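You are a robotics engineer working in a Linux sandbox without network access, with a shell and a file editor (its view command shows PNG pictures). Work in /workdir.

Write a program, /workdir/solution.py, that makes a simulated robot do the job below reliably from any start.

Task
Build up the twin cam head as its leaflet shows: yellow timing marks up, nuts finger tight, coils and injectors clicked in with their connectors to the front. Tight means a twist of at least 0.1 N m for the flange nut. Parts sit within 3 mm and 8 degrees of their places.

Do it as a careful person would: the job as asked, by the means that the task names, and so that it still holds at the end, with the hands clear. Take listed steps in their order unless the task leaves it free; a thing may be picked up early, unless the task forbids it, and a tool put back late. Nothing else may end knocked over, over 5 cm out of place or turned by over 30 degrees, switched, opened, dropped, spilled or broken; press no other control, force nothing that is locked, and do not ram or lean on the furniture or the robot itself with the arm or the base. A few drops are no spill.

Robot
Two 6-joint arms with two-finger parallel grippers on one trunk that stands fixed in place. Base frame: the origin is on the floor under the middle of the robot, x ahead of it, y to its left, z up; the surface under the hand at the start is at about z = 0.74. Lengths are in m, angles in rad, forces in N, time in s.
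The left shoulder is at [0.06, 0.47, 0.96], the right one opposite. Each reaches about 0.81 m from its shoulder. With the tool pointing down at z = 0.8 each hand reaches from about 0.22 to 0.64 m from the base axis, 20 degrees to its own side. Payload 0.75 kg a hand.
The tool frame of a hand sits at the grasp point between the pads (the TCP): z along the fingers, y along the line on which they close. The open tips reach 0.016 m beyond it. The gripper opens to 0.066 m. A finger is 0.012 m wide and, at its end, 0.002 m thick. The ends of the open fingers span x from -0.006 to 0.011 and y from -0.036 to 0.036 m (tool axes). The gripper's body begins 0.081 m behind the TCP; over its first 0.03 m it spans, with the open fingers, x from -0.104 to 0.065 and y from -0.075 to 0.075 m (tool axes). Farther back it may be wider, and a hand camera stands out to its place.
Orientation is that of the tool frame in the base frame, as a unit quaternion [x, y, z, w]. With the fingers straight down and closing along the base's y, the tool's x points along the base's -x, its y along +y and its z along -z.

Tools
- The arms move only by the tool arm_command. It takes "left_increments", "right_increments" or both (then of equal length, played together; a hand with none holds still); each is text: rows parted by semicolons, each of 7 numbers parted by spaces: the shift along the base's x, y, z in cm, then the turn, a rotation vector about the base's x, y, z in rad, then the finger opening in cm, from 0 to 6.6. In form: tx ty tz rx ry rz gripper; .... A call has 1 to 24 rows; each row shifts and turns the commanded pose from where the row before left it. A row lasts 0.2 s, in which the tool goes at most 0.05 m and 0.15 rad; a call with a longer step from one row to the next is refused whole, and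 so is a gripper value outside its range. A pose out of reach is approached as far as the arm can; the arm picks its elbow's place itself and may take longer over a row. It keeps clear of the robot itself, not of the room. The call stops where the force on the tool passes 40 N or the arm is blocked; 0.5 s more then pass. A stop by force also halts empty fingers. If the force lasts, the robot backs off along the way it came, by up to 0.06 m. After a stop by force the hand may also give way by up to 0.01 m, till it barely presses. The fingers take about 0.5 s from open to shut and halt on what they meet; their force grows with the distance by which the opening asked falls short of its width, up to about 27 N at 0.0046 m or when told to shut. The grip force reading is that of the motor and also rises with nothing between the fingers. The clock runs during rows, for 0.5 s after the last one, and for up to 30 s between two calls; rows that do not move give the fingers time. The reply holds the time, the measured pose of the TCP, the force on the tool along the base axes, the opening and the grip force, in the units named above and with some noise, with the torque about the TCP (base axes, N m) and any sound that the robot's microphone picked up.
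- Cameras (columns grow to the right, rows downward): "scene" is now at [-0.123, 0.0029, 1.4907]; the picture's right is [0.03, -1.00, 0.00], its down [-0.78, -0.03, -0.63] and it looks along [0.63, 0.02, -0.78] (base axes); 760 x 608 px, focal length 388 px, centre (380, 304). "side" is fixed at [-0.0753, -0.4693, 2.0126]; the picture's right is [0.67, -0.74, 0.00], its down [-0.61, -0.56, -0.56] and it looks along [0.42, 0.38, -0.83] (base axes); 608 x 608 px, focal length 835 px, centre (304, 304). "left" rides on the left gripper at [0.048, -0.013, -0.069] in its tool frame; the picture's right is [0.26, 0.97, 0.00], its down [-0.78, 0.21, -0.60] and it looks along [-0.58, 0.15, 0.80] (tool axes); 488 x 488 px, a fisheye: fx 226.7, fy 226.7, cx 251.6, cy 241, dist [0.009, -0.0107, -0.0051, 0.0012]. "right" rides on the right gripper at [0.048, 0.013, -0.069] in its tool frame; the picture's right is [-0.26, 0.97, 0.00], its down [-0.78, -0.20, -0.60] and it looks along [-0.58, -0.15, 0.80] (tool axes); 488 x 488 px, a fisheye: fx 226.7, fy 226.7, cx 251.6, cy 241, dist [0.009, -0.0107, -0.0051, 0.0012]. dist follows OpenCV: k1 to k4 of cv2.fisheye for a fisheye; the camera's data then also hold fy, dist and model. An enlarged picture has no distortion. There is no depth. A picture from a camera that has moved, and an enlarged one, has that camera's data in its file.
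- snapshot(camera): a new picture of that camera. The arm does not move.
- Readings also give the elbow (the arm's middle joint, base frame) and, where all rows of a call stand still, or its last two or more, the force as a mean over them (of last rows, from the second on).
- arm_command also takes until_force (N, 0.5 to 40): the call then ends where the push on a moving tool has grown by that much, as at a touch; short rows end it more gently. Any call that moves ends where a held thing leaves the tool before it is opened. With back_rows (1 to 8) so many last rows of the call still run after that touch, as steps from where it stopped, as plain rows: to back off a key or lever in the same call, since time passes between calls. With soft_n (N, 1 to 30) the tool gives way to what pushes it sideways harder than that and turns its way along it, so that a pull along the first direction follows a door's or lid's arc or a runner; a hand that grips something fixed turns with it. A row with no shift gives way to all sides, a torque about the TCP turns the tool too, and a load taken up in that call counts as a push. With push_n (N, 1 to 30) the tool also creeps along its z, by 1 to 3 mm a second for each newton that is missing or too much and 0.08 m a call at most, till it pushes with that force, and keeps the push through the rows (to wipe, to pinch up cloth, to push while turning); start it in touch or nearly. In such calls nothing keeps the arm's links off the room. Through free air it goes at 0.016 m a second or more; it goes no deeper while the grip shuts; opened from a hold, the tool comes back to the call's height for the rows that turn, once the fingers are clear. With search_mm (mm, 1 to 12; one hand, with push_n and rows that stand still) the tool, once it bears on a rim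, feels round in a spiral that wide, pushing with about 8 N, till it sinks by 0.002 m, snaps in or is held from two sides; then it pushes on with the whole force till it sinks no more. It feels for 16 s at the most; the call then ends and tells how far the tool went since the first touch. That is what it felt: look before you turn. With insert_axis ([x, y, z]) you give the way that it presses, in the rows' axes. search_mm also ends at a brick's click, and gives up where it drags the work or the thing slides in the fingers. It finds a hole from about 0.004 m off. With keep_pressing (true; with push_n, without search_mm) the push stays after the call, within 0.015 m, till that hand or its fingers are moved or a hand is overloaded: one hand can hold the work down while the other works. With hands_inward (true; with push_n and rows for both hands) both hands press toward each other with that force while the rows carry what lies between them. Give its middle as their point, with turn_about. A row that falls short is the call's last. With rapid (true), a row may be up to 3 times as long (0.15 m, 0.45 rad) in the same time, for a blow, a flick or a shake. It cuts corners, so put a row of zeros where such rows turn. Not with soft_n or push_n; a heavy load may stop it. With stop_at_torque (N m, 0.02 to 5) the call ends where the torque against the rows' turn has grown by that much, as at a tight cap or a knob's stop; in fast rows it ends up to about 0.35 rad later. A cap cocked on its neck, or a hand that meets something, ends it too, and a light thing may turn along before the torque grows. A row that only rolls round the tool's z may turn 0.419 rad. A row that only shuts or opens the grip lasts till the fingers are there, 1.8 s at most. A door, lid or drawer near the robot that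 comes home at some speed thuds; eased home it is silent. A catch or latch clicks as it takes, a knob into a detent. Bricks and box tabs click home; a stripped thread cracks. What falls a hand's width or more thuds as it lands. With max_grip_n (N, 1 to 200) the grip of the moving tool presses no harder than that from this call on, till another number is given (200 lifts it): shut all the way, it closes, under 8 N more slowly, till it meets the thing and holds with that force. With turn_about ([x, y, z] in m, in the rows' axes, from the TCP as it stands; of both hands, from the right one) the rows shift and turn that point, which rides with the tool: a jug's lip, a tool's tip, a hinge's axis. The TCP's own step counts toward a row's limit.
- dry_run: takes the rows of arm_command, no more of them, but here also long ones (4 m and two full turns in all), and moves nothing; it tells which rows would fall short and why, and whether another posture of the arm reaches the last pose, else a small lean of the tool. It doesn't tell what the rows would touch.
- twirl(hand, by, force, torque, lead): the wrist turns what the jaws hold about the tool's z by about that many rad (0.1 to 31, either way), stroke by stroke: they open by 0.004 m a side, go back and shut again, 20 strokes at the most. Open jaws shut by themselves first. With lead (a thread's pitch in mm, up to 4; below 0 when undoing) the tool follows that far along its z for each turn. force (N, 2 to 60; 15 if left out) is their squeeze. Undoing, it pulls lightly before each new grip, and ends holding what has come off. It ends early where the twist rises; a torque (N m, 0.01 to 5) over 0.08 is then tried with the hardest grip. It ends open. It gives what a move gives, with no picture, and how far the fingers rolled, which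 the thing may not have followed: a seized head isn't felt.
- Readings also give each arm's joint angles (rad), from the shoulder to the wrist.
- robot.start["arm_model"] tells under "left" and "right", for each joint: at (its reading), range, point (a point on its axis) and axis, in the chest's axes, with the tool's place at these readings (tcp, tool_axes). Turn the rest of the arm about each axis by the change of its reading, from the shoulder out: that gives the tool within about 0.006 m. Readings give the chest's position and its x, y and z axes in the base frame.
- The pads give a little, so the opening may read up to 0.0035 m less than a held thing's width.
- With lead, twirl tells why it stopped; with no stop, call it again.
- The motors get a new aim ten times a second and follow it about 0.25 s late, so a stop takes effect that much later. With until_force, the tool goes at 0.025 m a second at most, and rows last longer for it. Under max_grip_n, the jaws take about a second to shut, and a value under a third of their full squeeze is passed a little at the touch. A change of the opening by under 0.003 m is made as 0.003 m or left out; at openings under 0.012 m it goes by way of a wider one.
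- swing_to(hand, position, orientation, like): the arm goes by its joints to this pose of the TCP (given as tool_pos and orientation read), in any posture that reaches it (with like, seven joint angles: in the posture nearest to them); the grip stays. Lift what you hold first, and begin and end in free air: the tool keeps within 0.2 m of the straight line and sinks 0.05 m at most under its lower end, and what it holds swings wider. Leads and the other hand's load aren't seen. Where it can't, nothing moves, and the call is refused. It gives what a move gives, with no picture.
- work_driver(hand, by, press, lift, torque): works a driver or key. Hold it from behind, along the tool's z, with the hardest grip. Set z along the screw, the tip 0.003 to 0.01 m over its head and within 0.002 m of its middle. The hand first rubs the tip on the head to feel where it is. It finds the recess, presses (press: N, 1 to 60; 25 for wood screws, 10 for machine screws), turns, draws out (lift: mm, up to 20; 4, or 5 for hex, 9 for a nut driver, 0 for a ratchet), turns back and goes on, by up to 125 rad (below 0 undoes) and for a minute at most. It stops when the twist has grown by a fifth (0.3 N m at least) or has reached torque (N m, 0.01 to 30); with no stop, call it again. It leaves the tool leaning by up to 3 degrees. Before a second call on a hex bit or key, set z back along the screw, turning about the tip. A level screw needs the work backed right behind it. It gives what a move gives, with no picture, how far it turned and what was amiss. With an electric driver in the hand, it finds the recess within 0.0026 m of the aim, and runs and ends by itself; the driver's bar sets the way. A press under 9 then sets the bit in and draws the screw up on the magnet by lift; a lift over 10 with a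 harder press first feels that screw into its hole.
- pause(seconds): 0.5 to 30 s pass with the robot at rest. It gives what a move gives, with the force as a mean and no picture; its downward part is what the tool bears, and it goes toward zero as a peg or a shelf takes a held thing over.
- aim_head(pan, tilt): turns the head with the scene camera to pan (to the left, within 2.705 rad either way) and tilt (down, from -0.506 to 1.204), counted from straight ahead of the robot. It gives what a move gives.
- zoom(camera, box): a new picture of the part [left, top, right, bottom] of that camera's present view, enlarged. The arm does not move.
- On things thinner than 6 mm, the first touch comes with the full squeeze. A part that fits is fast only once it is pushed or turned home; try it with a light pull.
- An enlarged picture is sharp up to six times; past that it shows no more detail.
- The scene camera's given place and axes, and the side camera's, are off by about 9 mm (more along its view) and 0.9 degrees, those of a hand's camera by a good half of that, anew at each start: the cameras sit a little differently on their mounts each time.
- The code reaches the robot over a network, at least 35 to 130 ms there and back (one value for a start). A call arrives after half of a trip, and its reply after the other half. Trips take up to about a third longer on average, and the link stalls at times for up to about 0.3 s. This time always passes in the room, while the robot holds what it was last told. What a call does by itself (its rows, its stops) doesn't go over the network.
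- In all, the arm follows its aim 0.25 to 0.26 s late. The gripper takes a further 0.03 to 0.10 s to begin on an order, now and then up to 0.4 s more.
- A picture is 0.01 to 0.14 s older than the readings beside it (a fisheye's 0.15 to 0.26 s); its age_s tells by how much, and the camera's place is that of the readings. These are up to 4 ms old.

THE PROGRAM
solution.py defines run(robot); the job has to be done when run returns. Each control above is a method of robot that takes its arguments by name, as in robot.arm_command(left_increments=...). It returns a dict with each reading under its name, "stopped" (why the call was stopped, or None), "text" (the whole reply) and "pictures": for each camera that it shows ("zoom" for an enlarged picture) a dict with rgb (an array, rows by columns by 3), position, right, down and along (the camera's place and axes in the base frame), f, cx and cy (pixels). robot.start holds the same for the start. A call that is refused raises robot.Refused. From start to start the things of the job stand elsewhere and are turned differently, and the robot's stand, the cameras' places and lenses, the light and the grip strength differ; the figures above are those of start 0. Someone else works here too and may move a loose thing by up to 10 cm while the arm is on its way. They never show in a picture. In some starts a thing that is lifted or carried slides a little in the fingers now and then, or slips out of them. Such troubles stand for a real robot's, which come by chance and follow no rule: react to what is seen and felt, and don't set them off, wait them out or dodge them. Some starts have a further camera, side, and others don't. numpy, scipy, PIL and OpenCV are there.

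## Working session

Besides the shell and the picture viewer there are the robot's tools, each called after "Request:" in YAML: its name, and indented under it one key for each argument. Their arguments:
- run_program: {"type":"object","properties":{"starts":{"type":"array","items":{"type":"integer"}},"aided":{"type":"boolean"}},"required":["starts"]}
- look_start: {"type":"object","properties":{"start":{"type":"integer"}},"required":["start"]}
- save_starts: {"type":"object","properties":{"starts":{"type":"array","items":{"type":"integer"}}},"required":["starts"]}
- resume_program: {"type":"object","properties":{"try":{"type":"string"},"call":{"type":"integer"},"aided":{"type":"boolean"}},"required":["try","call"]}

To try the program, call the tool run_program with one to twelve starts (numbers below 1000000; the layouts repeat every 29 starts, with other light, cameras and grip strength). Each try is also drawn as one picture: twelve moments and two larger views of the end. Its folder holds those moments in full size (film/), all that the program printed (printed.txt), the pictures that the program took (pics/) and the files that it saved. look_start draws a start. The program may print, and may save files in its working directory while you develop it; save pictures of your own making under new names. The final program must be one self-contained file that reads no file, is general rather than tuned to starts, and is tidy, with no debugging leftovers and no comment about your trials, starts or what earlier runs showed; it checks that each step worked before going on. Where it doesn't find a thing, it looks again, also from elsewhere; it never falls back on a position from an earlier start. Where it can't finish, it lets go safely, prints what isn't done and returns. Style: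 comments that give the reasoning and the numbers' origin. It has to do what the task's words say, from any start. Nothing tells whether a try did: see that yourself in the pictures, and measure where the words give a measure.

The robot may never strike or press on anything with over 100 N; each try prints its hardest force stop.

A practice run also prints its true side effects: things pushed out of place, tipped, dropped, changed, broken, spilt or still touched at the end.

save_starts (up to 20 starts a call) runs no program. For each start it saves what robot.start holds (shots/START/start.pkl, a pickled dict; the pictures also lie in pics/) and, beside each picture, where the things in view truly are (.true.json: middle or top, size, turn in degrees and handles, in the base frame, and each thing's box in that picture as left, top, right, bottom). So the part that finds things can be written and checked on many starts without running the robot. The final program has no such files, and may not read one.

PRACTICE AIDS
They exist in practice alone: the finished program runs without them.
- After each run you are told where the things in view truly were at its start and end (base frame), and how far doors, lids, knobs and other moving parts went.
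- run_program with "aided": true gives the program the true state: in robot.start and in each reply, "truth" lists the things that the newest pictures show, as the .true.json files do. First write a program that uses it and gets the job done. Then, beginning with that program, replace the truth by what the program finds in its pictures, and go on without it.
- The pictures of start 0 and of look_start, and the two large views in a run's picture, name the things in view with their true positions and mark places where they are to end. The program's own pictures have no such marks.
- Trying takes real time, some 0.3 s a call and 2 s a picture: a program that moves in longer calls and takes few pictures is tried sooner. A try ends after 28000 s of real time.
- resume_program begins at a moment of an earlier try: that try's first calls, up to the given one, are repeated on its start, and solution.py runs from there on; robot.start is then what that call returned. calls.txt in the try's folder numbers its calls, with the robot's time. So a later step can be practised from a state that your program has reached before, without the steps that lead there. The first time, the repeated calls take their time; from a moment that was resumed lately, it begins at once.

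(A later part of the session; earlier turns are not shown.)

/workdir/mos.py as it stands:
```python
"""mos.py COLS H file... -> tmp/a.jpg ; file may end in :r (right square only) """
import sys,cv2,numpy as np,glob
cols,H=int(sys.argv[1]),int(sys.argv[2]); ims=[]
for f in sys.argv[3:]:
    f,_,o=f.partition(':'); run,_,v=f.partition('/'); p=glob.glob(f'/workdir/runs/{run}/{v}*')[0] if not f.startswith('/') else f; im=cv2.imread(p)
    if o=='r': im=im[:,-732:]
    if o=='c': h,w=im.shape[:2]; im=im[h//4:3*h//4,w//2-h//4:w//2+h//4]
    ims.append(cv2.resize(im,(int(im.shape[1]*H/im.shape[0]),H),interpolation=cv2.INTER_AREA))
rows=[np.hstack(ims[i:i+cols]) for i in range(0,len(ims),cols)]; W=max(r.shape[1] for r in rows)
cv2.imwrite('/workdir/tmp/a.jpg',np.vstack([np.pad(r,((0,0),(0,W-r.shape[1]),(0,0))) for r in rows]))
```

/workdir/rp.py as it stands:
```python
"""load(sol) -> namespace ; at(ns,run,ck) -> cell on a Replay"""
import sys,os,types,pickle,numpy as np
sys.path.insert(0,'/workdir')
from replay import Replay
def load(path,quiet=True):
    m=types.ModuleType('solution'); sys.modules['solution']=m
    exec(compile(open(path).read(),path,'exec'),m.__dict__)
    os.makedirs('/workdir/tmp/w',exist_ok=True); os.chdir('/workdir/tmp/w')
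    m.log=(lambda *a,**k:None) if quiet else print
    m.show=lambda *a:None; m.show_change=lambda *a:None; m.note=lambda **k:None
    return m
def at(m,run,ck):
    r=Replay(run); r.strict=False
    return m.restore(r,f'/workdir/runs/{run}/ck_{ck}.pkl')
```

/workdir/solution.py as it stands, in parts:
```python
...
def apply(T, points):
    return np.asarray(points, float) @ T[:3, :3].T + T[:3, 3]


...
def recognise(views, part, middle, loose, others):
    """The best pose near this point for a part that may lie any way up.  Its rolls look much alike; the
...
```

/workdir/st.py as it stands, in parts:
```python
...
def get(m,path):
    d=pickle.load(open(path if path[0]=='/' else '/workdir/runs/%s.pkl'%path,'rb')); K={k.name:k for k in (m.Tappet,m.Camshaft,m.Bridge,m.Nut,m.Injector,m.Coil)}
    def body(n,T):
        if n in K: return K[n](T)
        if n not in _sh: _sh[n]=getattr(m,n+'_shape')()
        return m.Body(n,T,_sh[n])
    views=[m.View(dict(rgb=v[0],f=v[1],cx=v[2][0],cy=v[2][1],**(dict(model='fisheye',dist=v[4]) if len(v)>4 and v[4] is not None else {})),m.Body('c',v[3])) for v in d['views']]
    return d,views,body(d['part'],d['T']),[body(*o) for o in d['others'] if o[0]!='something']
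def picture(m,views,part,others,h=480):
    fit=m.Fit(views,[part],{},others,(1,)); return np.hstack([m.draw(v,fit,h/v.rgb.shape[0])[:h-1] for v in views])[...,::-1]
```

```bash
cd /workdir && cat src/h_parts.py src/g_tumble.py
```

```text
# ---------------------------------------------------------------- the loose parts

def hold(point, tilt, azimuth=0.0):
    """The hand's pose with the lowest spot of its pads at that point."""
    return pose(point, aim(azimuth * DEG, tilt * DEG)) @ shift(x=-4 * np.clip(tilt / 25, -1, 1))


def spins(count):
    return [turn(2 * np.pi * k / count * Z) for k in range(count)]


def flip(z):
    """End for end, about that height."""
    return shift(z=2 * z) @ turn(np.pi * Y)


class Part(Body):
    """A loose thing, with the grasps (poses of the hand in its frame) to fetch it and to fit it."""

    turns = spins(1)        # those that leave it looking the same
    axis = Z                # about which it may roll when it lies on its side
    weight = 0.0            # in N, where the joints feel it
    height = 0.0            # of the middle of its top over its origin
    length = 0.0            # by which it reaches below its origin
    pitch = 0.0             # by which its y rises when it lies on the bench
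    stage_yaw = 0.0         # how it is put down for the left hand
    lying = (2, 2, 0.3, 0.003, 0.003, 0.05)        # doubts about its pose before it is picked up
    gripped = (1, 0.5, 1, 0.02, 0.04, 0.03)        # and in the fingers
    plain = 0.6             # the least share of its edges that shows when it is there
    fetch = []
    # For when it has fallen: the range of its axis' slopes, its rolls about that axis that look much alike, the
    # leans at which it may be let go (all angles in degrees) and the heights at which it is then gripped.
    slopes, rolls, leans, waists = (0, 90), spins(1), (0,), ()
    sides = 24              # from how many sides it can be gripped
    swerve = 360            # the range of turns on the bench in which it is then looked for
    narrow = 0              # the fingers' opening where there is little room
    placed = False          # whether it has been let go at its seat
    fallen = False          # whether it has dropped or toppled since it was last seen
    askew = False           # whether it rests otherwise than upright in its holder or on the bench
    ready = False           # whether it was last taken in a grasp that will do at its seat
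    misses = 0              # how often a hand has come for it in vain

    def __init__(self, T=np.eye(4), parent=None):
        super().__init__(self.name, T, self.shape, parent)
        points = self.shape.rows[:, :3]
        self.middle = (points.min(0) + points.max(0)) / 2
        self.reach = np.linalg.norm(points - self.middle, axis=1).max()
        self.rise = min(self.reach, 55)     # how high its middle can lie over what it rests on
        self.home = self.world      # where it was last picked up
        self.origin = self.centre   # where its middle was at first
        self.before = None          # the last overview in which it lay there

    @property
    def centre(self):
        return apply(self.world, self.middle)

    @property
    def top(self):
        return apply(self.world, self.height * Z)

    def on_bench(self, T, spot=(0, 0)):
        """Turned like T, with its middle over that spot and its lowest corner on the bench."""
        T = shift(*spot, 0) @ shift(*-apply(T, self.middle)) @ T
        return shift(z=BENCH - apply(T, self.shape.corners)[:, 2].min()) @ T

    def attitudes(self):
        """The turns in which it may have come to rest, so close that its ends are off by about 3 mm at most."""
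        step = 90 / np.ceil(max(6, self.reach / 3.6))
        level = pose(matrix=np.array([self.axis, *plane_axes(self.axis)]))
        heading = np.arctan2(*(self.T[:3, :3] @ self.axis)[1::-1])
        for slope in step * np.arange(np.floor(self.slopes[0] / step), self.slopes[1] / step + 0.5) * DEG:
            for yaw in np.linspace(-0.5, 0.5, max(5, int(self.swerve * np.cos(slope) / step)), endpoint=False):
                yield turn((heading + yaw * self.swerve * DEG) * Z) @ turn(-slope * Y) @ level

    def settle(self, others):
        """A pose that is nearly upright on the bare bench is made exactly so."""
        flat = self.on_bench(turn(azimuth_of(self.T) * Z) @ turn(self.pitch * X), self.centre[:2])
        corners = apply(flat, self.shape.corners)
        self.askew = np.abs(corners - apply(self.T, self.shape.corners)).max() > 3 or clearance(corners, others, bench=False) < 0
        self.T = self.T if self.askew else flat

    def doubts(self):
        """How far it may lie from its believed pose."""
        return np.r_[1.2, 1.2, 1.2, np.full(3, min(0.03, 1.2 / self.reach)) + 0.04 * self.axis] if self.askew else self.lying

    def agrees(self, view):
        """Whether its colours in this view fit its pose."""
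        return True

    def sketch(self, views):
        """The views and the shape that serve best for a first, coarse search."""
        return views, self.shape

    def collides(self, others):
        """Whether it would lie inside another thing.  The fixtures' holes are not drawn, so there only its middle counts."""
        parts = [b for b in others if isinstance(b, Part)]
        return min(clearance(self.centre[None], others), clearance(skin(self), parts, bench=False)) < -3.5

    def keel(self, grasp):
        """The frame, in its own, whose y is the axis about which this grasp can right it."""
        return turn((azimuth_of(grasp) if abs(grasp[2, 1]) < 0.7 else np.arctan2(grasp[1, 2], grasp[0, 2])) * Z)

    def righting_grasps(self):
        """Across its waists at any tilt and from any side; a short part also between its ends."""
        grasps = [pose(waist * Z, aim(0, tilt * DEG)) @ shift(z=deep)
                  for waist in self.waists for tilt in range(-176, 180, 8) for deep in (self.widths[0] / 8, 1)]
        if not self.length:
            grasps += [pose(self.middle, rot(way * 90 * DEG * X)) @ shift(z=deep) for way in (-1, 1) for deep in (4, 0)]
        return [S @ grasp for grasp in grasps for S in spins(self.sides)]


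class Tappet(Part):
    name, shape, turns, widths, opening = "tappet", tappet_shape(), spins(24), (27.9, TAPPET_HEIGHT), 38
    height = TAPPET_HEIGHT
    lying, gripped, plain = (1.5, 1.5, 0.3, 0.005, 0.005, 0.001), (1, 1, 1, 0.04, 0.04, 0.001), 0.55
    rolls, leans, waists, narrow = [np.eye(4), flip(12)], (0, 10, 20, 90), (12,), 34
    fetch = [hold((0, 0, 12), tilt) for tilt in (0, 10, 20, 30)]
    fit = [hold((0, 0, 15), tilt) for tilt in range(10, 46, 5)]


def shaft_grasp(tilt, lean, way):
    """Across the coloured band, the fingers tipped round the shaft and leaning that way along it."""
    along = unit((np.tan(tilt * DEG), way * np.tan(lean * DEG), -1))
    closing = way * unit(np.cross(Y, along))
    return pose((0, 2, 0), np.c_[np.cross(closing, along), closing, along]) @ shift(z=7)


class Camshaft(Part):
    name, shape, widths, opening, weight = "camshaft", camshaft_shape(), (21,), 34, 6.0
    height, axis = 10.5, Y
    pitch = 4 * DEG         # it lies on its sprocket and its last cam
    rolls, leans, swerve = [turn(angle * DEG * Y) for angle in range(0, 360, 20)], range(0, 121, 10), 100
    slopes, narrow = (-22, 26), 30
    lying, gripped, plain = (2, 2, 1, 0.01, 0.08, 0.02), (1, 1, 1, 0.04, 0.04, 0.02), 0.55
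    fetch = [shaft_grasp(tilt, lean, 1) for tilt in (46, 41, 36) for lean in (0, 5, 10)]
    fit = [shaft_grasp(tilt, lean, -1) for tilt in (40, 36, 32, 28) for lean in (0, 5, 10)]

    def agrees(self, view):
        """Whether the timing mark is at its place.  It is the sprocket's one bright tooth, 12 degrees wide;
        the others only glint.  Glare may bleach it, so its hue is no help."""
        angles = np.arange(-180, 180, 2) * DEG
        radials = np.c_[np.sin(angles), 0 * angles, np.cos(angles)]
        rim = apply(self.world, 122 * Y + 29 * radials)
        pixels = view.project(rim)
        facing = np.sum(unit(view.camera.world[:3, 3] - rim) * (radials @ self.world[:3, :3].T), 1) * view.contains(pixels)
        bright = minimum_filter1d(view.colours(pixels)[:, :2].mean(1) * (facing > 0.35), 4, mode="wrap")
        if bright.max() > 100:
            return bright[np.abs(angles) < 14 * DEG].max() > 0.9 * bright.max()
        return facing[angles == 0][0] < 0.55

    def keel(self, grasp):
        return np.eye(4)

    def righting_grasps(self):
        return [turn(tilt * DEG * Y) @ shaft_grasp(0, lean, way) for tilt in range(0, 360, 6) for lean in (0, 15) for way in (-1, 1)]


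class Bridge(Part):
    name, shape, turns, widths, opening, weight = "bridge", bridge_shape(), spins(2), (18,), 32, 1.0
    height, stage_yaw, axis = BRIDGE_HEIGHT, -30 * DEG, X
    lying, gripped, plain = (2.5, 2.5, 0.5, 0.003, 0.003, 0.03), (1, 0.5, 1, 0.02, 0.04, 0.015), 0.7
    fetch = [hold((x, 0, 6), tilt) for x in (0, 20, -20) for tilt in (0, 10, 20, 30)]
    fit = [hold((x, 0, 8), tilt) for x in (0, -10, -20) for tilt in range(10, 47, 6)]
    rolls = [shift(z=9) @ turn(k * 90 * DEG * X) @ shift(z=-9) for k in range(4)]
    # Its section is square, so from 35 degrees it drops back; the lower finger then has little room.
    slopes, leans, narrow = (0, 40), (0, 35, 90, 125, 180), 24

    def keel(self, grasp):
        return turn(90 * DEG * Z)

    def righting_grasps(self):
        return [roll @ S @ hold((x, 0, 7), tilt) for roll in self.rolls for S in self.turns
                for x in (0, 24, -24, 68, -68) for tilt in (0, 15, 30)]


def nut_grasp(tilt):
    return hold((tilt / 28, 0, 4.5), tilt)


class Nut(Part):
    name, shape, turns, widths, opening = "nut", nut_shape(), spins(6), (NUT_FLATS, 15), 26
    height, stage_yaw = NUT_HEIGHT, -30 * DEG
    # The camera sees a held nut edge on, which tells less of its distance and tilt than is known from the grasp.
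    lying, gripped, plain = (2, 2, 0.3, 0.003, 0.003, 0.1), (0.3, 0.4, 1, 0.008, 0.005, 0.02), 0.55
    slopes, rolls, leans, waists, sides, narrow = (-90, 90), spins(18)[:3], (0, 10, 20, 30, 100), (7,), 12, 23
    fetch = [hold((0, 0, 5.5), tilt) for tilt in (0, 10, 20, 30)]


class Injector(Part):
    name, shape, widths, opening = "injector", injector_shape(), (17.4,), 28
    lying, gripped = (1.5, 1.5, 1, 0.02, 0.02, 0.05), (1, 0.5, 1, 0.03, 0.03, 0.03)
    length, depth = INJECTOR_LENGTH, 16.0       # how deep its tip goes in
    rolls = [S @ F for S in spins(10) for F in (np.eye(4), flip(-29))]
    slopes, leans, waists, narrow = (-40, 90), (0, 90), (-40, -32, -18), 24
    # With steeper fingers the camera would miss its tip.
    fit = [hold((0, 0, -25), tilt, azimuth) for azimuth in (0, -12, 12) for tilt in range(25, 46, 5)]

    def sketch(self, views):
        """Its many short edges blur into each other, but its body is the one green thing about."""
        green, body = [copy.copy(view) for view in views], Shape(2)
        for view in green:
            r, g, b = np.dsplit(view.smooth, 3)
            view.smooth = np.repeat(np.clip(1000 * ((g - np.maximum(r, b)) / (g + 15) - 0.08), 0, 150), 3, 2)
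        body.rod(-45.4 * Z, -11.8 * Z, 8.85)
        return green, body.done()


class Coil(Part):
    name, shape, widths, opening = "coil", coil_shape(), (21, 29.5), 43
    lying, gripped = Injector.lying, Injector.gripped
    length, depth = COIL_LENGTH, 59.5
    slopes, rolls, leans, waists, narrow = (-35, 90), spins(12), (0, 88), (-58, -32, -11), 35
    fit = [hold((0, 0, -14), tilt) for tilt in range(25, 51, 5)]


# ---------------------------------------------------------------- finding what has fallen or been moved

class Change:
    """How strongly edges have come or gone between two overviews.  Grain and soft shadows stay under 20."""

    def __init__(self, earlier, latest):
        fine, coarse = (cv2.GaussianBlur(latest.smooth - earlier.smooth, (0, 0), blur) for blur in (0.8, 3))
        self.view, self.strength = latest, cv2.GaussianBlur(np.linalg.norm(fine - coarse, axis=2), (0, 0), 2)

    def at(self, points):
        return sample(self.strength, self.view.project(points))[..., 0]

    def patches(self):
        """The middle pixel of each patch of change, and its half width in mm."""
        mask = cv2.morphologyEx((self.strength > 10).astype(np.uint8), cv2.MORPH_CLOSE, np.ones((5, 5)))
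        _, labels, boxes, _ = cv2.connectedComponentsWithStats(mask)
        for k, (left, top, width, height, area) in enumerate(boxes):
            if k and area > 90 and self.strength[labels == k].max() > 20:
                corners = np.array([(left, top), (left + width, top + height)])
                yield corners.mean(0), np.ptp(self.view.on_level(corners, BENCH + 30), axis=0).max() / 2


def draw_to(points, eye, heights):
    """The points drawn along their lines of sight to these heights."""
    return eye + (points - eye) * (np.expand_dims(heights, -1) - eye[2]) / (points[..., 2:] - eye[2])


def agreed_poses(views, part, middle, loose, others, count):
    """The poses of a part that all the views together speak for most.  Its middle lies within `loose` of the
    first view's line of sight through that point, up to its own size nearer."""
    step, eyes = np.clip(part.reach / 18, 1.2, 3), [view.camera.T[:3, 3] for view in views]
    views, shape = part.sketch(views)
    plans = [Plan(view, middle, loose + part.reach + part.rise, step) for view in views]
    level = plans[0].points[np.linalg.norm((plans[0].points - middle)[..., :2], axis=2) < loose] + middle[2] * Z
    spots = np.vstack([draw_to(level, eyes[0], middle[2] + rise) for rise in np.arange(-9, part.rise + 4, 1.5 * step)])
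    gap = gaps(spots, others, 60)
    spots = spots[(gap > -2) & (gap < part.rise)]
    cells = [(draw_to(spots, eye, middle[2]) - middle)[:, :2] / step + plans[0].size // 2 for eye in eyes]
    found = []
    for attitude in part.attitudes() if len(spots) else []:
        part.T = shift(*middle) @ attitude @ shift(*-part.middle)
        score = sum(sample(plan.scores([Body("", part.T, shape)]).astype(np.float32), at)[:, 0] for plan, at in zip(plans, cells))
        score *= spots[:, 2] - middle[2] + apply(part.T, part.shape.corners)[:, 2].min() > BENCH - 4
        found.append((score.max(), spots[score.argmax()], attitude))
    chosen = []
    for _, spot, attitude in sorted(found, key=lambda option: -option[0]):
        part.T = shift(*spot) @ attitude @ shift(*-part.middle)
        ends = spot + np.outer((-1, 1), apply(attitude, part.reach * part.axis))
        if len(chosen) < count and all(np.abs(ends - e).max() > 5 + part.reach / 10 for e in chosen) and not part.collides(others):
            chosen.append(ends)
            yield part.T


Trial = namedtuple("Trial", "quality evidence T")


def recognise(views, part, middle, loose, others):
    """The best pose near this point for a part that may lie any way up.  Its rolls look much alike; the
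    evidence grows with the edges' length too, and so tells the side with more to see from the plain one."""
    def fitted(T, search):
        part.T = T
        if search:
            cast_about(views, [part], part, doubts, near, blurs=(6, 4), tries=800)
        fit = Fit(views, [part], {part: 2 * doubts} | dict.fromkeys(cameras, (1, 1, 1, 0, 0, 0)), near, (5, 3, 1.5, 1, 1))
        for camera, place in cameras.items():
            camera.T = place
        # The few edges of a mostly hidden thing are too easily found in anything else, and nothing hangs in the air.
        bare = sum(len(e.rows) for e in fit.edges) / max(sum(len(Edges(view, part, [part]).rows) for view in views), 1)
        quality = fit.quality() * min(1, 0.5 + bare) * (1 if clearance(skin(part), near) < 5 else 0.6) * (not part.collides(near))
        return Trial(quality, quality * fit.votes()[0] * 0.8 ** sum(not part.agrees(view) for view in views), part.T)

    cameras = {view.camera: view.camera.T for view in views}
    near = [b for b in others if np.linalg.norm(b.T[:3, 3] - middle) < 250 + loose + part.reach]
    doubts = np.r_[1.5, 1.5, 1.5, np.full(3, min(0.1, 2 / part.reach)) + 0.05 * part.axis]
    trials = [fitted(T, True) for T in list(agreed_poses(views, part, middle, loose, near, 8))]
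    log('   trials', ' '.join('%.2f' % t.quality for t in trials))
    best = Trial(0, 0, part.T)
    for trial in sorted(trials, key=lambda trial: -trial.quality)[:3]:
        if trial.quality > max(0.35, best.quality - 0.12):
            for T, search in [(trial.T @ S, False) for S in part.rolls[1:]] + [(None, True)]:
                trial = max(trial, fitted(trial.T if T is None else T, search), key=lambda trial: trial.evidence)
            best = max(best, trial, key=lambda trial: trial.quality * trial.evidence)
    return best
```

```bash
cd /workdir && cat l.sh f.sh; ./l.sh 061_start64 39 110 200
```

```text
#!/bin/bash
# l.sh RUN FROM N
sed -n "$2,$(($2+$3))p" runs/$1/log.txt | sed 's/np.float64//g; s/array//g; s/np.True_/T/g; s/np.False_/F/g; s/  */ /g' | cut -c1-${4:-170} | grep -v "guess \|seam\|changed\|patch\|checkpoint case"
#!/bin/bash
# f.sh RUN PATTERN BEFORE AFTER [nth]
n=$(grep -n "$2" runs/$1/log.txt | sed -n "${5:-1}p" | cut -d: -f1); [ -z "$n" ] && { echo none; exit; }
a=$((n-$3)); [ $a -lt 1 ] && a=1
sed -n "$a,$((n+$4))p" runs/$1/log.txt | sed 's/np.float64//g; s/array//g; s/np.True_/T/g; s/np.False_/F/g; s/  */ /g' | cut -c1-170 | grep -v "guess [0-9]"
 LOST injector [491.71 211.49 904.52 -0.76 -1.15 0.32] None thud t 90.4
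TROUBLE the injector slipped out of the fingers 
===== click_in [-100. -44. 110.] attempt 1 t 90.4 call 57
 [site70] trials 0.36 0.58 0.43 0.34 0.27 0.33 0.29 0.24
 [v003] site [409.74 267.16 754. ] 30 -> 0.73 [417.58 271.77 747.85] lean 90
 FOUND injector 0.73 True [417.58 271.77 747.85] z [ 0.49 -0.87 0. ] 
 grasp injector left merit 0.93 tool [ 0.42 0. -0.91] [ 3.63 0. -23.31]
 grasp injector left merit -1.16 tool [ 0.41 0.09 -0.91] [ 3.55 0.75 -23.31]
 righting injector left 84 924 58 merit 0.66 tool [-0.18 0.09 -0.98] closing [ 0.86 0.49 -0.12] at [ 0. 2.14 -40.38] lean 90
 [v004] look injector marks None part 0.70 0.70 [-0.06 0.7 -0.44 -2.83 -0.1 2.21] hand [0. 0. 0. 0. 0. 0.]
 at [ 0.34 0.45 -0.48 0.02 -0.27 0.34]
 grip 16.5 [ 1.28 0.11 -0.71 -0.03 -0.53 0.5 ] 28.7
 lifted [ 1.73 -1.66 23.71 -0.16 -0.47 0.27] [-0.5 0.2 -4.3] t 143.8 call 81
 put down injector 91 [417.13 322.25 748.44] lean 90 tool [-0.16 0.06 -0.99]
 [v005] look injector marks 0.67 part 0.66 0.67 [-0.23 0.17 0.66 0.18 -0.41 0.99] hand [-0.05 -0.02 -0.06 0.01 -0.02 -0. ]
 lower [-0.22 1.2 2.74 0.11 0.22 0.03] 2.2
 lower [-0.61 1.51 0.15 0.16 0.33 0.05] 4.2
 lower [-0.36 1.41 0.04 0.15 0.29 0.05] 10.6
 [site103] trials 0.53 0.38 0.40 0.35 0.38 0.26 0.21 0.21
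 [v006] site [383.86 333.86 754. ] 28 -> 0.70 [389.88 342.38 748.33] lean 90
 FOUND injector 0.70 True [389.88 342.38 748.33] z [ 0.93 -0.37 -0.01] 
 grasp injector left merit -1.11 tool [ 0.41 0.09 -0.91] [ 3.55 0.75 -23.31]
 righting injector left 46 936 68 merit 0.36 tool [-0.48 0.32 -0.82] closing [0.37 0.92 0.15] at [ -0.21 0.8 -40.56] lean 90
 [v007] look injector marks None part 0.58 0.63 [-1.1 1.41 0.61 -0.33 -0.67 3.41] hand [0. 0. 0. 0. 0. 0.]
 at [-0.56 -0.28 1.35 0.06 -0.29 -0.22]
 grip 16.7 [-0.15 0.48 2.21 0.45 -0.26 -0.25] 29.6
 lifted [-0.25 1.1 25.53 0.61 -0.44 -0.12] [ 5.7 -3.4 -4. ] t 215.0 call 118
 put down injector 17 [396.58 340. 803.5 ] lean 0 tool [-0.22 0.8 -0.56]
 [v008] look injector marks 0.66 part 0.70 0.75 [ 1.13 -0.29 1.11 -0.08 1.64 -0.07] hand [ 0.12 -0.29 -0.23 0.03 -0.08 0.09]
 lower [-1.83 -1.05 -0.31 -0.67 -1.18 0.38] 1.6
 lower [-1.89 -1.09 -0.91 -0.2 -1.13 0.29] 9.1
 [site141] trials 0.40 0.66 0.31 0.51 0.37 0.27 0.51 0.24
 [v009] site [406.36 386.18 754. ] 32 -> 0.66 [413.7 392.63 748.57] lean 90
 FOUND injector 0.66 True [413.7 392.63 748.57] z [-0.67 0.74 0.01] 
 grasp injector left merit -1.07 tool [ 0.42 0. -0.91] [ 3.63 0. -23.31]
 righting injector left 97 924 81 merit 0.75 tool [-0.05 -0.08 -1. ] closing [ 0.74 0.67 -0.09] at [ -0. -2.17 -40.08] lean 90
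 [v010] look injector marks 0.59 part 0.73 0.75 [-0.07 1.15 -0.03 -1.07 0.18 -0.75] hand [ 0.04 0.08 -0.18 -0.03 -0.05 -0.02]
 at [ 0.19 0.5 0.24 -0.06 0.35 0.2 ]
 grip 16.5 [0.55 0.48 0.14 0.1 0.21 0.31] 28.6
 lifted [ 1.37 -0.58 25.51 -0.14 -0.03 0.22] [ 2.9 -0.3 -4.7] t 284.2 call 152
 put down injector 102 [410.94 315.24 748.42] lean 90 tool [-0.02 0.03 -1. ]
 [v011] look injector marks None part 0.77 0.79 [ 0.44 -0.32 0.05 0.19 0.54 -0.59] hand [0. 0. 0. 0. 0. 0.]
 lower [-0.24 -0.12 1.2 0.38 0.48 -0.02] 2.7
 lower [ 0.02 0.26 0.25 0.41 0.44 -0.06] 11.8
 lower [ 0.17 0.15 0.31 0.38 0.39 -0.06] 14.1
 [site175] trials 0.70 0.40 0.54 0.42 0.30 0.32 0.26 0.27
 [v012] site [391.9 340.68 754. ] 32 -> 0.72 [389.26 340.33 748.4 ] lean 91
 FOUND injector 0.72 True [389.26 340.33 748.4 ] z [ 0.47 -0.88 -0.01] 
 grasp injector left merit -0.21 tool [ 0.63 -0.13 -0.77] [ 3. -0.64 -22.43]
 righting injector left 84 936 144 merit 0.65 tool [-0. 0.21 -0.98] closing [0.88 0.47 0.1 ] at [ -0. -2.14 -40.38] lean 91
 [v013] look injector marks None part 0.56 0.62 [ 0.86 -1.89 1.33 -0.85 0.89 1.63] hand [0. 0. 0. 0. 0. 0.]
 at [ 0.76 -0.09 1.07 0.4 0.35 -0.14]
 grip 16.5 [ 0.9 0.01 0.65 0.33 0.24 -0.24] 28.8
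 lifted [ 1.31 -0.52 26.18 0.14 0.01 -0.19] [ 0.5 -0.6 -4.5] t 357.1 call 187
 put down injector 90 [421.95 334.49 748.42] lean 90 tool [-0.17 0.07 -0.98]
 [v014] look injector marks 0.67 part 0.64 0.65 [-0.09 0.38 -0.07 2.35 -0.06 -1.5 ] hand [-0.07 0.09 -0.08 -0. -0.03 -0.03]
 lower [ 1.36 0.34 4.52 -0.36 -1.22 0.19] 1.9
 lower [ 1.29 0.18 2.07 -0.33 -1.23 0.07] 1.8
 lower [ 1.39 0.45 1.11 -0.3 -1.2 0.08] 7.1
 lower [ 1.45 0.4 1.12 -0.29 -1.21 0.01] 8.4
 [site210] trials 0.41 0.69 0.32 0.47 0.33 0.56 0.21 0.39
 [v015] site [389.75 339.72 754. ] 28 -> 0.69 [390.77 338.59 748.56] lean 90
 FOUND injector 0.69 True [390.77 338.59 748.56] z [ 0.93 -0.38 -0.01] 
 grasp injector left merit -1.06 tool [ 0.41 -0.09 -0.91] [ 3.55 -0.75 -23.31]
 righting injector left 88 936 74 merit 0.69 tool [ 0.1 0.34 -0.94] closing [0.35 0.87 0.35] at [ 0.56 -2.1 -40.08] lean 90
 [v016] look injector marks 0.57 part 0.72 0.72 [ 0.56 -0.7 -0.14 1.96 0.96 0.74] hand [-0.17 -0.02 0.01 0.01 0. -0. ]
 at [ 0.74 -0.21 0.52 0.03 0.08 0.65]
 grip 16.5 [ 1.21 -0.3 0.37 0.03 0.06 0.65] 28.7
 lifted [ 0.9 -0.88 25.06 -0. 0.26 0.37] [ 1.3 -1.5 -4.2] t 420.9 call 221
 put down injector 96 [421.87 334.29 748.84] lean 90 tool [-0.04 0.01 -1. ]
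```

```bash
cd /workdir && ./l.sh 061_start64 340 45 200; echo ......; ./l.sh 061_start66 108 40 200
```

```text
 grasp coil left merit 0.32 tool [ 0.64 0. -0.77] [ 3.06 0. -11.43]
 grasp coil left merit 0.99 tool [ 0.42 0. -0.91] [ 3.63 0. -12.31]
 [v041] look coil marks 0.89 part 0.78 0.76 [-0.15 0.08 -0.03 -0.14 0.02 1.87] hand [ 0.3 -0.37 -0.23 0.12 0.02 0.15]
 at [ 0.21 0.96 0.06 -0.25 0.04 -0.21]
 grip 29.4 [ 0.45 1.13 0.08 -0.11 -0. -0.3 ] 29.4
 lifted [-1.26 0.92 20.88 -0.1 0.53 -0.37] [-0.8 -1.4 -6.5] t 931.9 call 500
DROP coil 9 11 call 500
 LOST coil [490.44 278.82 913.68 0.02 -0.23 0.44] None None t 935.8
TROUBLE the coil slipped out of the fingers 
===== click_in [ 0. -44. 151.] attempt 1 t 935.8 call 501
 [site513] trials 0.00 0.00 0.23 0.00 0.00 0.18 0.24 0.26
 [v042] site [441.01 309.46 754. ] 40 -> 0.00 [428.77 312.34 764.46] lean 77
 [site524] trials 0.10 0.08 0.08 0.10 0.09 0.05 0.09 0.08
 [v043] site [482.78 278.78 793.06] 20 -> 0.00 [473.47 281.05 802.55] lean 35
 [site535] trials 0.12 0.14 0.11 0.16 0.25 0.10 0.09 0.14
 [v044] site [521.34 311.19 770. ] 43 -> 0.00 [469.05 291.56 819.4 ] lean 126
 [site546] trials 0.19 0.26 0.24 0.00 0.15 0.00 0.00 0.00
 [v045] site [711.18 414.17 754. ] 51 -> 0.00 [662.93 373.17 783.37] lean 106
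 [site555] trials 0.00 0.31 0.31 0.00 0.28 0.32 0.33 0.00
 [v046] site [482.78 278.78 754. ] 140 -> 0.00 [444.29 312.54 747.29] lean 81
 not found coil 0.00 False [482.78 278.78 793.05] z [0. 0. 1.] 
TROUBLE the coil is nowhere to be seen 
===== click_in [ 0. -44. 151.] attempt 2 t 1039.8 call 556
 [site568] trials 0.00 0.28 0.23 0.24 0.22 0.20 0.00 0.20
 [v047] site [441.01 309.46 754. ] 40 -> 0.00 [452.28 295.66 761.15] lean 101
 [site579] trials 0.12 0.08 0.07 0.15 0.09 0.10 0.07 0.08
 [v048] site [482.78 278.78 793.05] 20 -> 0.00 [471.42 289.81 806.29] lean 34
 [site590] trials 0.14 0.12 0.32 0.12 0.12 0.13 0.11 0.14
 [v049] site [521.33 310.22 770. ] 43 -> 0.00 [468.58 290.74 821.45] lean 126
 [site601] trials 0.23 0.27 0.00 0.15 0.21 0.00 0.24 0.19
 [v050] site [710.37 413.98 754. ] 52 -> 0.00 [660.86 385.19 767.48] lean 92
 [site610] trials 0.00 0.00 0.33 0.00 0.26 0.29 0.33 0.30
 [v051] site [482.78 278.78 754. ] 140 -> 0.00 [463.34 297.07 749.31] lean 81
 not found coil 0.00 False [482.78 278.78 793.05] z [0. 0. 1.] 
TROUBLE the coil is nowhere to be seen 
===== click_in [ 0. -44. 151.] attempt 3 t 1153.5 call 611
 [site623] trials 0.00 0.00 0.26 0.25 0.21 0.26 0.21 0.00
 [v052] site [441. 309. 754.] 40 -> 0.00 [447.23 315.01 754.47] lean 89
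......
 at [ 0.9 -0.22 0.94 0.08 -0.42 0.05]
 grip 16.5 [ 1.28 -0.03 0.85 0.14 -0.64 0.08] 32.7
 lifted [ 0.99 -1.23 24.29 0.06 -0.49 -0.09] [-0.9 -0.2 -3.9] t 243.6 call 154
DROP injector 8 19 call 154
 LOST injector [568.02 366.53 934.74 0.04 0.59 -0.03] None thud t 246.8
TROUBLE the injector slipped out of the fingers 
===== click_in [-100. 44. 110.] attempt 1 t 246.8 call 155
 [v011] spot tappet 0.88 [ 0.18 -0.96 0.02 0.06 -0.09 0. ]
 [site168] trials 0.74 0.67 0.29 0.27 0.24 0.26 0.41 0.48
 [v012] site [529.9 339.75 770. ] 35 -> 0.74 [545.41 349.43 754.86] lean 90
 FOUND injector 0.74 True [545.41 349.43 754.86] z [ 1. 0.01 -0.01] 
 grasp injector left merit 0.94 tool [ 0.42 0. -0.91] [ 3.63 0. -23.31]
 grasp injector left merit -1.07 tool [ 0.41 -0.09 -0.91] [ 3.55 -0.75 -23.31]
TROUBLE no hand can get at the injector 
===== click_in [-100. 44. 110.] attempt 2 t 264.9 call 169
 [site181] trials 0.71 0.40 0.35 0.42 0.25 0.26 0.29 0.33
 [v013] site [529.9 340.25 770. ] 35 -> 0.72 [545.39 349.44 754.91] lean 90
 FOUND injector 0.72 True [545.39 349.44 754.91] z [ 1. 0.01 -0.01] 
 grasp injector left merit 0.94 tool [ 0.42 0. -0.91] [ 3.63 0. -23.31]
 grasp injector left merit -1.07 tool [ 0.41 -0.09 -0.91] [ 3.55 -0.75 -23.31]
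TROUBLE no hand can get at the injector 
===== click_in [-100. 44. 110.] attempt 3 t 302.0 call 182
 [site194] trials 0.72 0.37 0.35 0.48 0.24 0.59 0.72 0.29
 [v014] site [529.89 340.75 770. ] 35 -> 0.72 [545.47 349.49 754.87] lean 90
 FOUND injector 0.72 True [545.47 349.49 754.87] z [ 1. 0.01 -0. ] 
 grasp injector left merit 0.94 tool [ 0.42 0. -0.91] [ 3.63 0. -23.31]
 grasp injector left merit -1.07 tool [ 0.41 -0.09 -0.91] [ 3.55 -0.75 -23.31]
TROUBLE no hand can get at the injector 
```

```bash
cd /workdir && python3 mos.py 1 420 061_start64/v042 061_start66/v012 061_start64/v015
```

```text
(no output)
```

View /workdir/tmp/a.jpg

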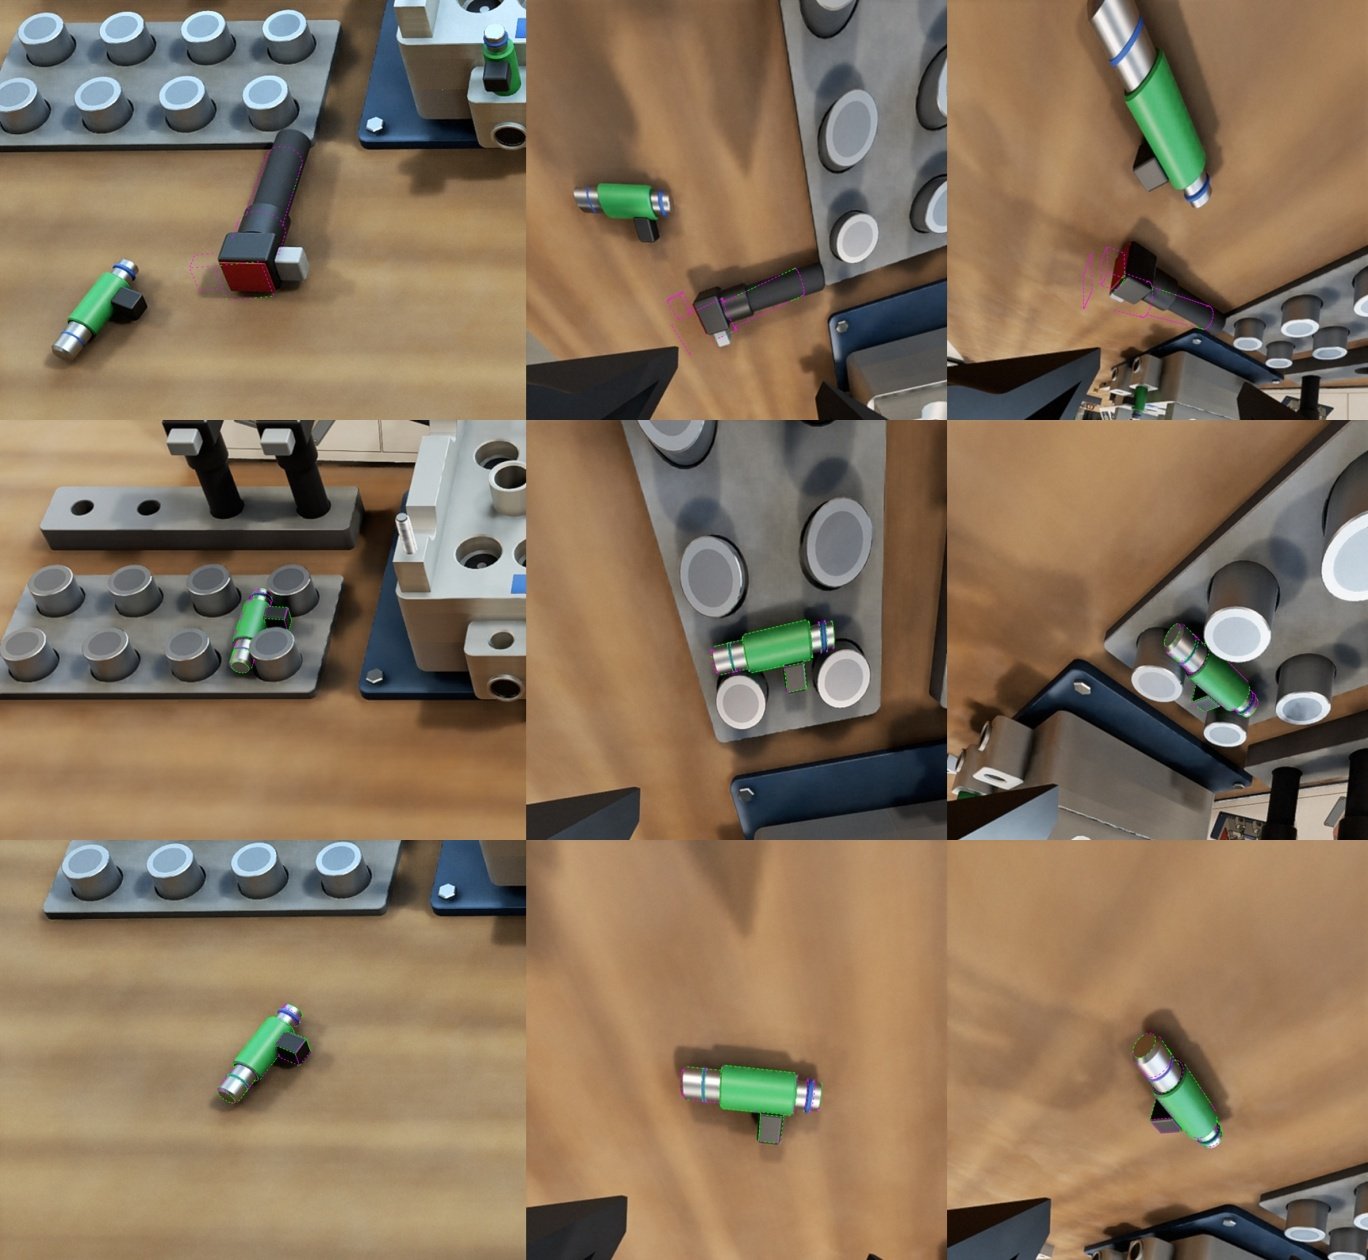

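```bash
cd /workdir && cat tmp/r2.py st.py; python3 tmp/r2.py 061_start64/site513 2>&1 | tail -30
```

```text
import sys; sys.path.insert(0,'/workdir')
from st import *
m=load('/workdir/solution.py',quiet=False)
for p in sys.argv[1:]:
    d,views,part,others=get(m,p); print(p,d['middle'],d['loose'],[round(v.f) for v in views])
    for T in list(m.agreed_poses(views,part,d['middle'],d['loose'],others,8)): print('  ',m.apply(T,part.middle),T[:3,2])
    t=time.time(); r=m.recognise(views,part,d['middle'],d['loose'],others); print(r.quality,m.apply(r.T,part.middle),r.T[:3,2],time.time()-t)
import sys,pickle,time,numpy as np; sys.path.insert(0,'/workdir')
from rp import load
import cv2
np.set_printoptions(precision=2,suppress=True,linewidth=200)
_sh={}
def get(m,path):
    d=pickle.load(open(path if path[0]=='/' else '/workdir/runs/%s.pkl'%path,'rb')); K={k.name:k for k in (m.Tappet,m.Camshaft,m.Bridge,m.Nut,m.Injector,m.Coil)}
    def body(n,T):
        if n in K: return K[n](T)
        if n not in _sh: _sh[n]=getattr(m,n+'_shape')()
        return m.Body(n,T,_sh[n])
    views=[m.View(dict(rgb=v[0],f=v[1],cx=v[2][0],cy=v[2][1],**(dict(model='fisheye',dist=v[4]) if len(v)>4 and v[4] is not None else {})),m.Body('c',v[3])) for v in d['views']]
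    return d,views,body(d['part'],d['T']),[body(*o) for o in d['others'] if o[0]!='something']
def picture(m,views,part,others,h=480):
    fit=m.Fit(views,[part],{},others,(1,)); return np.hstack([m.draw(v,fit,h/v.rgb.shape[0])[:h-1] for v in views])[...,::-1]
061_start64/site513 [441.01 309.46 754.  ] 40.0453553422772 [2312, 272, 271]
   [447.01 315.46 754.  ] [-1.  -0.1  0. ]
   [443.59 313.57 758.5 ] [-0.98 -0.    0.18]
   [447.01 303.46 754.  ] [1.   0.01 0.  ]
   [444.01 300.46 754.  ] [ 0.98 -0.18  0.09]
   [446.57 295.68 758.5 ] [ 0.98 -0.18 -0.09]
   [462.01 297.46 754.  ] [0.96 0.28 0.  ]
   [434.64 319.53 758.5 ] [-0.97  0.18  0.18]
   [431.28 311.68 763.  ] [-0.96 -0.05  0.27]
   trials 0.25 0.00 0.00 0.18 0.19 0.00 0.21 0.22
0 [459.96 297.26 751.07] [0.96 0.15 0.23] 4.817917346954346
```

```bash
cd /workdir && cat > tmp/r5.py <<'E'
import sys; sys.path.insert(0,'/workdir')
from st import *
m=load('/workdir/solution.py',quiet=False)
d,views,part,others=get(m,'061_start64/site513')
for mid,loose in (((441,309,754),40),((460,315,754),40),((441,309,754),70)):
    r=m.recognise(views,part,np.array(mid,float),loose,others); print(r.quality,m.apply(r.T,part.middle),r.T[:3,2],r.T[:3,0])
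part.T=r.T
cv2.imwrite('tmp/a.jpg',picture(m,views,part,others))
for v in views: print(v.camera.T[:3,3])
E
python3 tmp/r5.py; grep -n "def coil_shape" -A14 src/c_shapes.py; sed -n 1,70p src/g_survey.py
```

```text
   trials 0.00 0.00 0.27 0.00 0.22 0.25 0.26 0.22
0 [450.24 299.2  751.29] [ 0.98 -0.2  -0.04] [0.2  0.96 0.21]
   trials 0.00 0.00 0.24 0.20 0.22 0.23 0.09 0.23
0 [459.52 296.07 749.85] [0.95 0.17 0.26] [-0.12  0.97 -0.21]
   trials 0.00 0.00 0.24 0.17 0.22 0.25 0.20 0.16
0 [465.92 297.13 751.38] [0.96 0.27 0.04] [-0.27  0.96 -0.04]
[-122.55   -0.06 1503.5 ]
[474.66 362.27 965.03]
[356.59 470.23 874.41]
165:def coil_shape():
166-    """Origin in the middle of its top; the connector points along -x."""
167-    s = Shape(3)
168-    s.box((-14.5, 14.5), (-14.5, 14.5), (-20, -0.7), edges=False)
169-    s.outline(rectangle((-13, 13), (-13, 13), 0))
170-    s.box((-29, -14.5), (-8.5, 8.5), (-16.1, -5.5))
171-    s.rod(-43.5 * Z, -20 * Z, 13.35, rims=(True, False))
172-    s.rod(-COIL_LENGTH * Z, -43.5 * Z, 10.5, rims=(True, False))
173-    return s.done()
174-
175-
176-def lump_shape():
177-    """It stands for a thing that was felt but not seen."""
178-    s = Shape(10)
179-    s.box((-25, 25), (-25, 25), (0, 30))


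# ---------------------------------------------------------------- finding things on the bench

class Plan:
    """A view redrawn from straight above, on level planes at any height, as a field of edge directions."""

    def __init__(self, view, middle, reach, step):
        self.view, self.middle, self.step = view, np.array([*middle[:2], 0.0]), step
        self.size = cv2.getOptimalDFTSize(int(2 * reach / step))
        line = (np.arange(self.size) - self.size // 2) * step
        self.points = self.middle + np.dstack([*np.meshgrid(line, line), np.zeros((self.size, self.size))])
        pixel = np.linalg.norm(self.middle + BENCH * Z - view.camera.world[:3, 3]) / view.f
        self.image = cv2.GaussianBlur(view.smooth, (0, 0), max(0.3, 0.35 * step / pixel))
        self.spectra = {}

    def spectrum(self, level):
        if level not in self.spectra:
            pixels = self.view.project(self.points + level * Z)
            field = edge_field(sample(self.image, pixels), 0.9)
            self.spectra[level] = fft2((field[..., 0] + 1j * field[..., 1]) * self.view.contains(pixels))
        return self.spectra[level]

    def scores(self, bodies):
        """How well the bodies, which stand at the plan's middle, show at each of its points.  An edge
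        is drawn into the nearest of a few levels, so that perspective holds all over the plan."""
        eye, layer = self.view.camera.world[:3, 3], 6 * self.step
        edges = [Edges(self.view, body, bodies) for body in bodies]
        points, directions = (np.vstack(part) for part in zip(*[edge_points(e.body, self.view, e.rows) for e in edges]))
        levels = BENCH + layer * np.round((points[:, 2:] - BENCH) / layer)
        flat, ahead = (eye + (p - eye) * (levels - eye[2]) / (p[:, 2:] - eye[2]) for p in (points, points + directions))
        across = (ahead - flat) @ (-1j, 1, 0)
        weights = np.concatenate([e.rows[:, 6] for e in edges]) * across ** 2 / np.maximum(np.abs(across), 1e-6)
        cells = np.round((flat - self.middle)[:, 1::-1] / self.step).astype(int) % self.size
        total = 0
        for level in np.unique(levels):
            stencil, chosen = np.zeros((self.size, self.size), np.complex64), levels[:, 0] == level
            np.add.at(stencil, tuple(cells[chosen].T), weights[chosen])
            total = total + self.spectrum(level) * np.conj(fft2(stencil))
        return ifft2(total).real / np.abs(weights).sum()

    def candidates(self, bodies, rests, count):
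        """The likeliest poses of the first body, which the others ride on, with their scores.
        `rests` are the ways that it may stand, as poses on the bench under the origin."""
        scores = []
        for rest in rests:
            bodies[0].T = shift(*self.middle) @ rest
            scores.append(self.scores(bodies))
        best, which = np.max(scores, 0), np.argmax(scores, 0)
        peaks = np.argwhere(best == cv2.dilate(best, np.ones((7, 7), np.uint8)))
        peaks = sorted(map(tuple, peaks), key=lambda cell: -best[cell])[:count]
        return [(best[cell], shift(*self.points[cell]) @ rests[which[cell]]) for cell in peaks]


def standing(step, period=360, rest=shift(z=BENCH)):
    """A pose on the bench, turned in steps of so many degrees; those that face the robot come first."""
    return [turn(angle * DEG * Z) @ rest for angle in sorted(np.arange(-period / 2, period / 2, step), key=abs)]


def level_doubts(T, across, round, up=0.01, tilt=0.0):
    """The doubts, in its own axes, of a thing at T that mainly slides and turns on the bench."""
    axes, tilt = block_diag(T[:3, :3], T[:3, :3]), max(tilt, 0.002 * up)
    return axes.T @ as_covariance([across, across, up, tilt, tilt, round]) @ axes


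def locate(plans, bodies, rests, others, allowed, count=5, up=0.01):
    """Put the first body, which the others ride on, where the plans' views show them best, and tell how well.
    Places inside or behind other things are passed over."""
    first, views = bodies[0], [plan.view for plan in plans]
    tried, best = [], (0.0, first.T)
```

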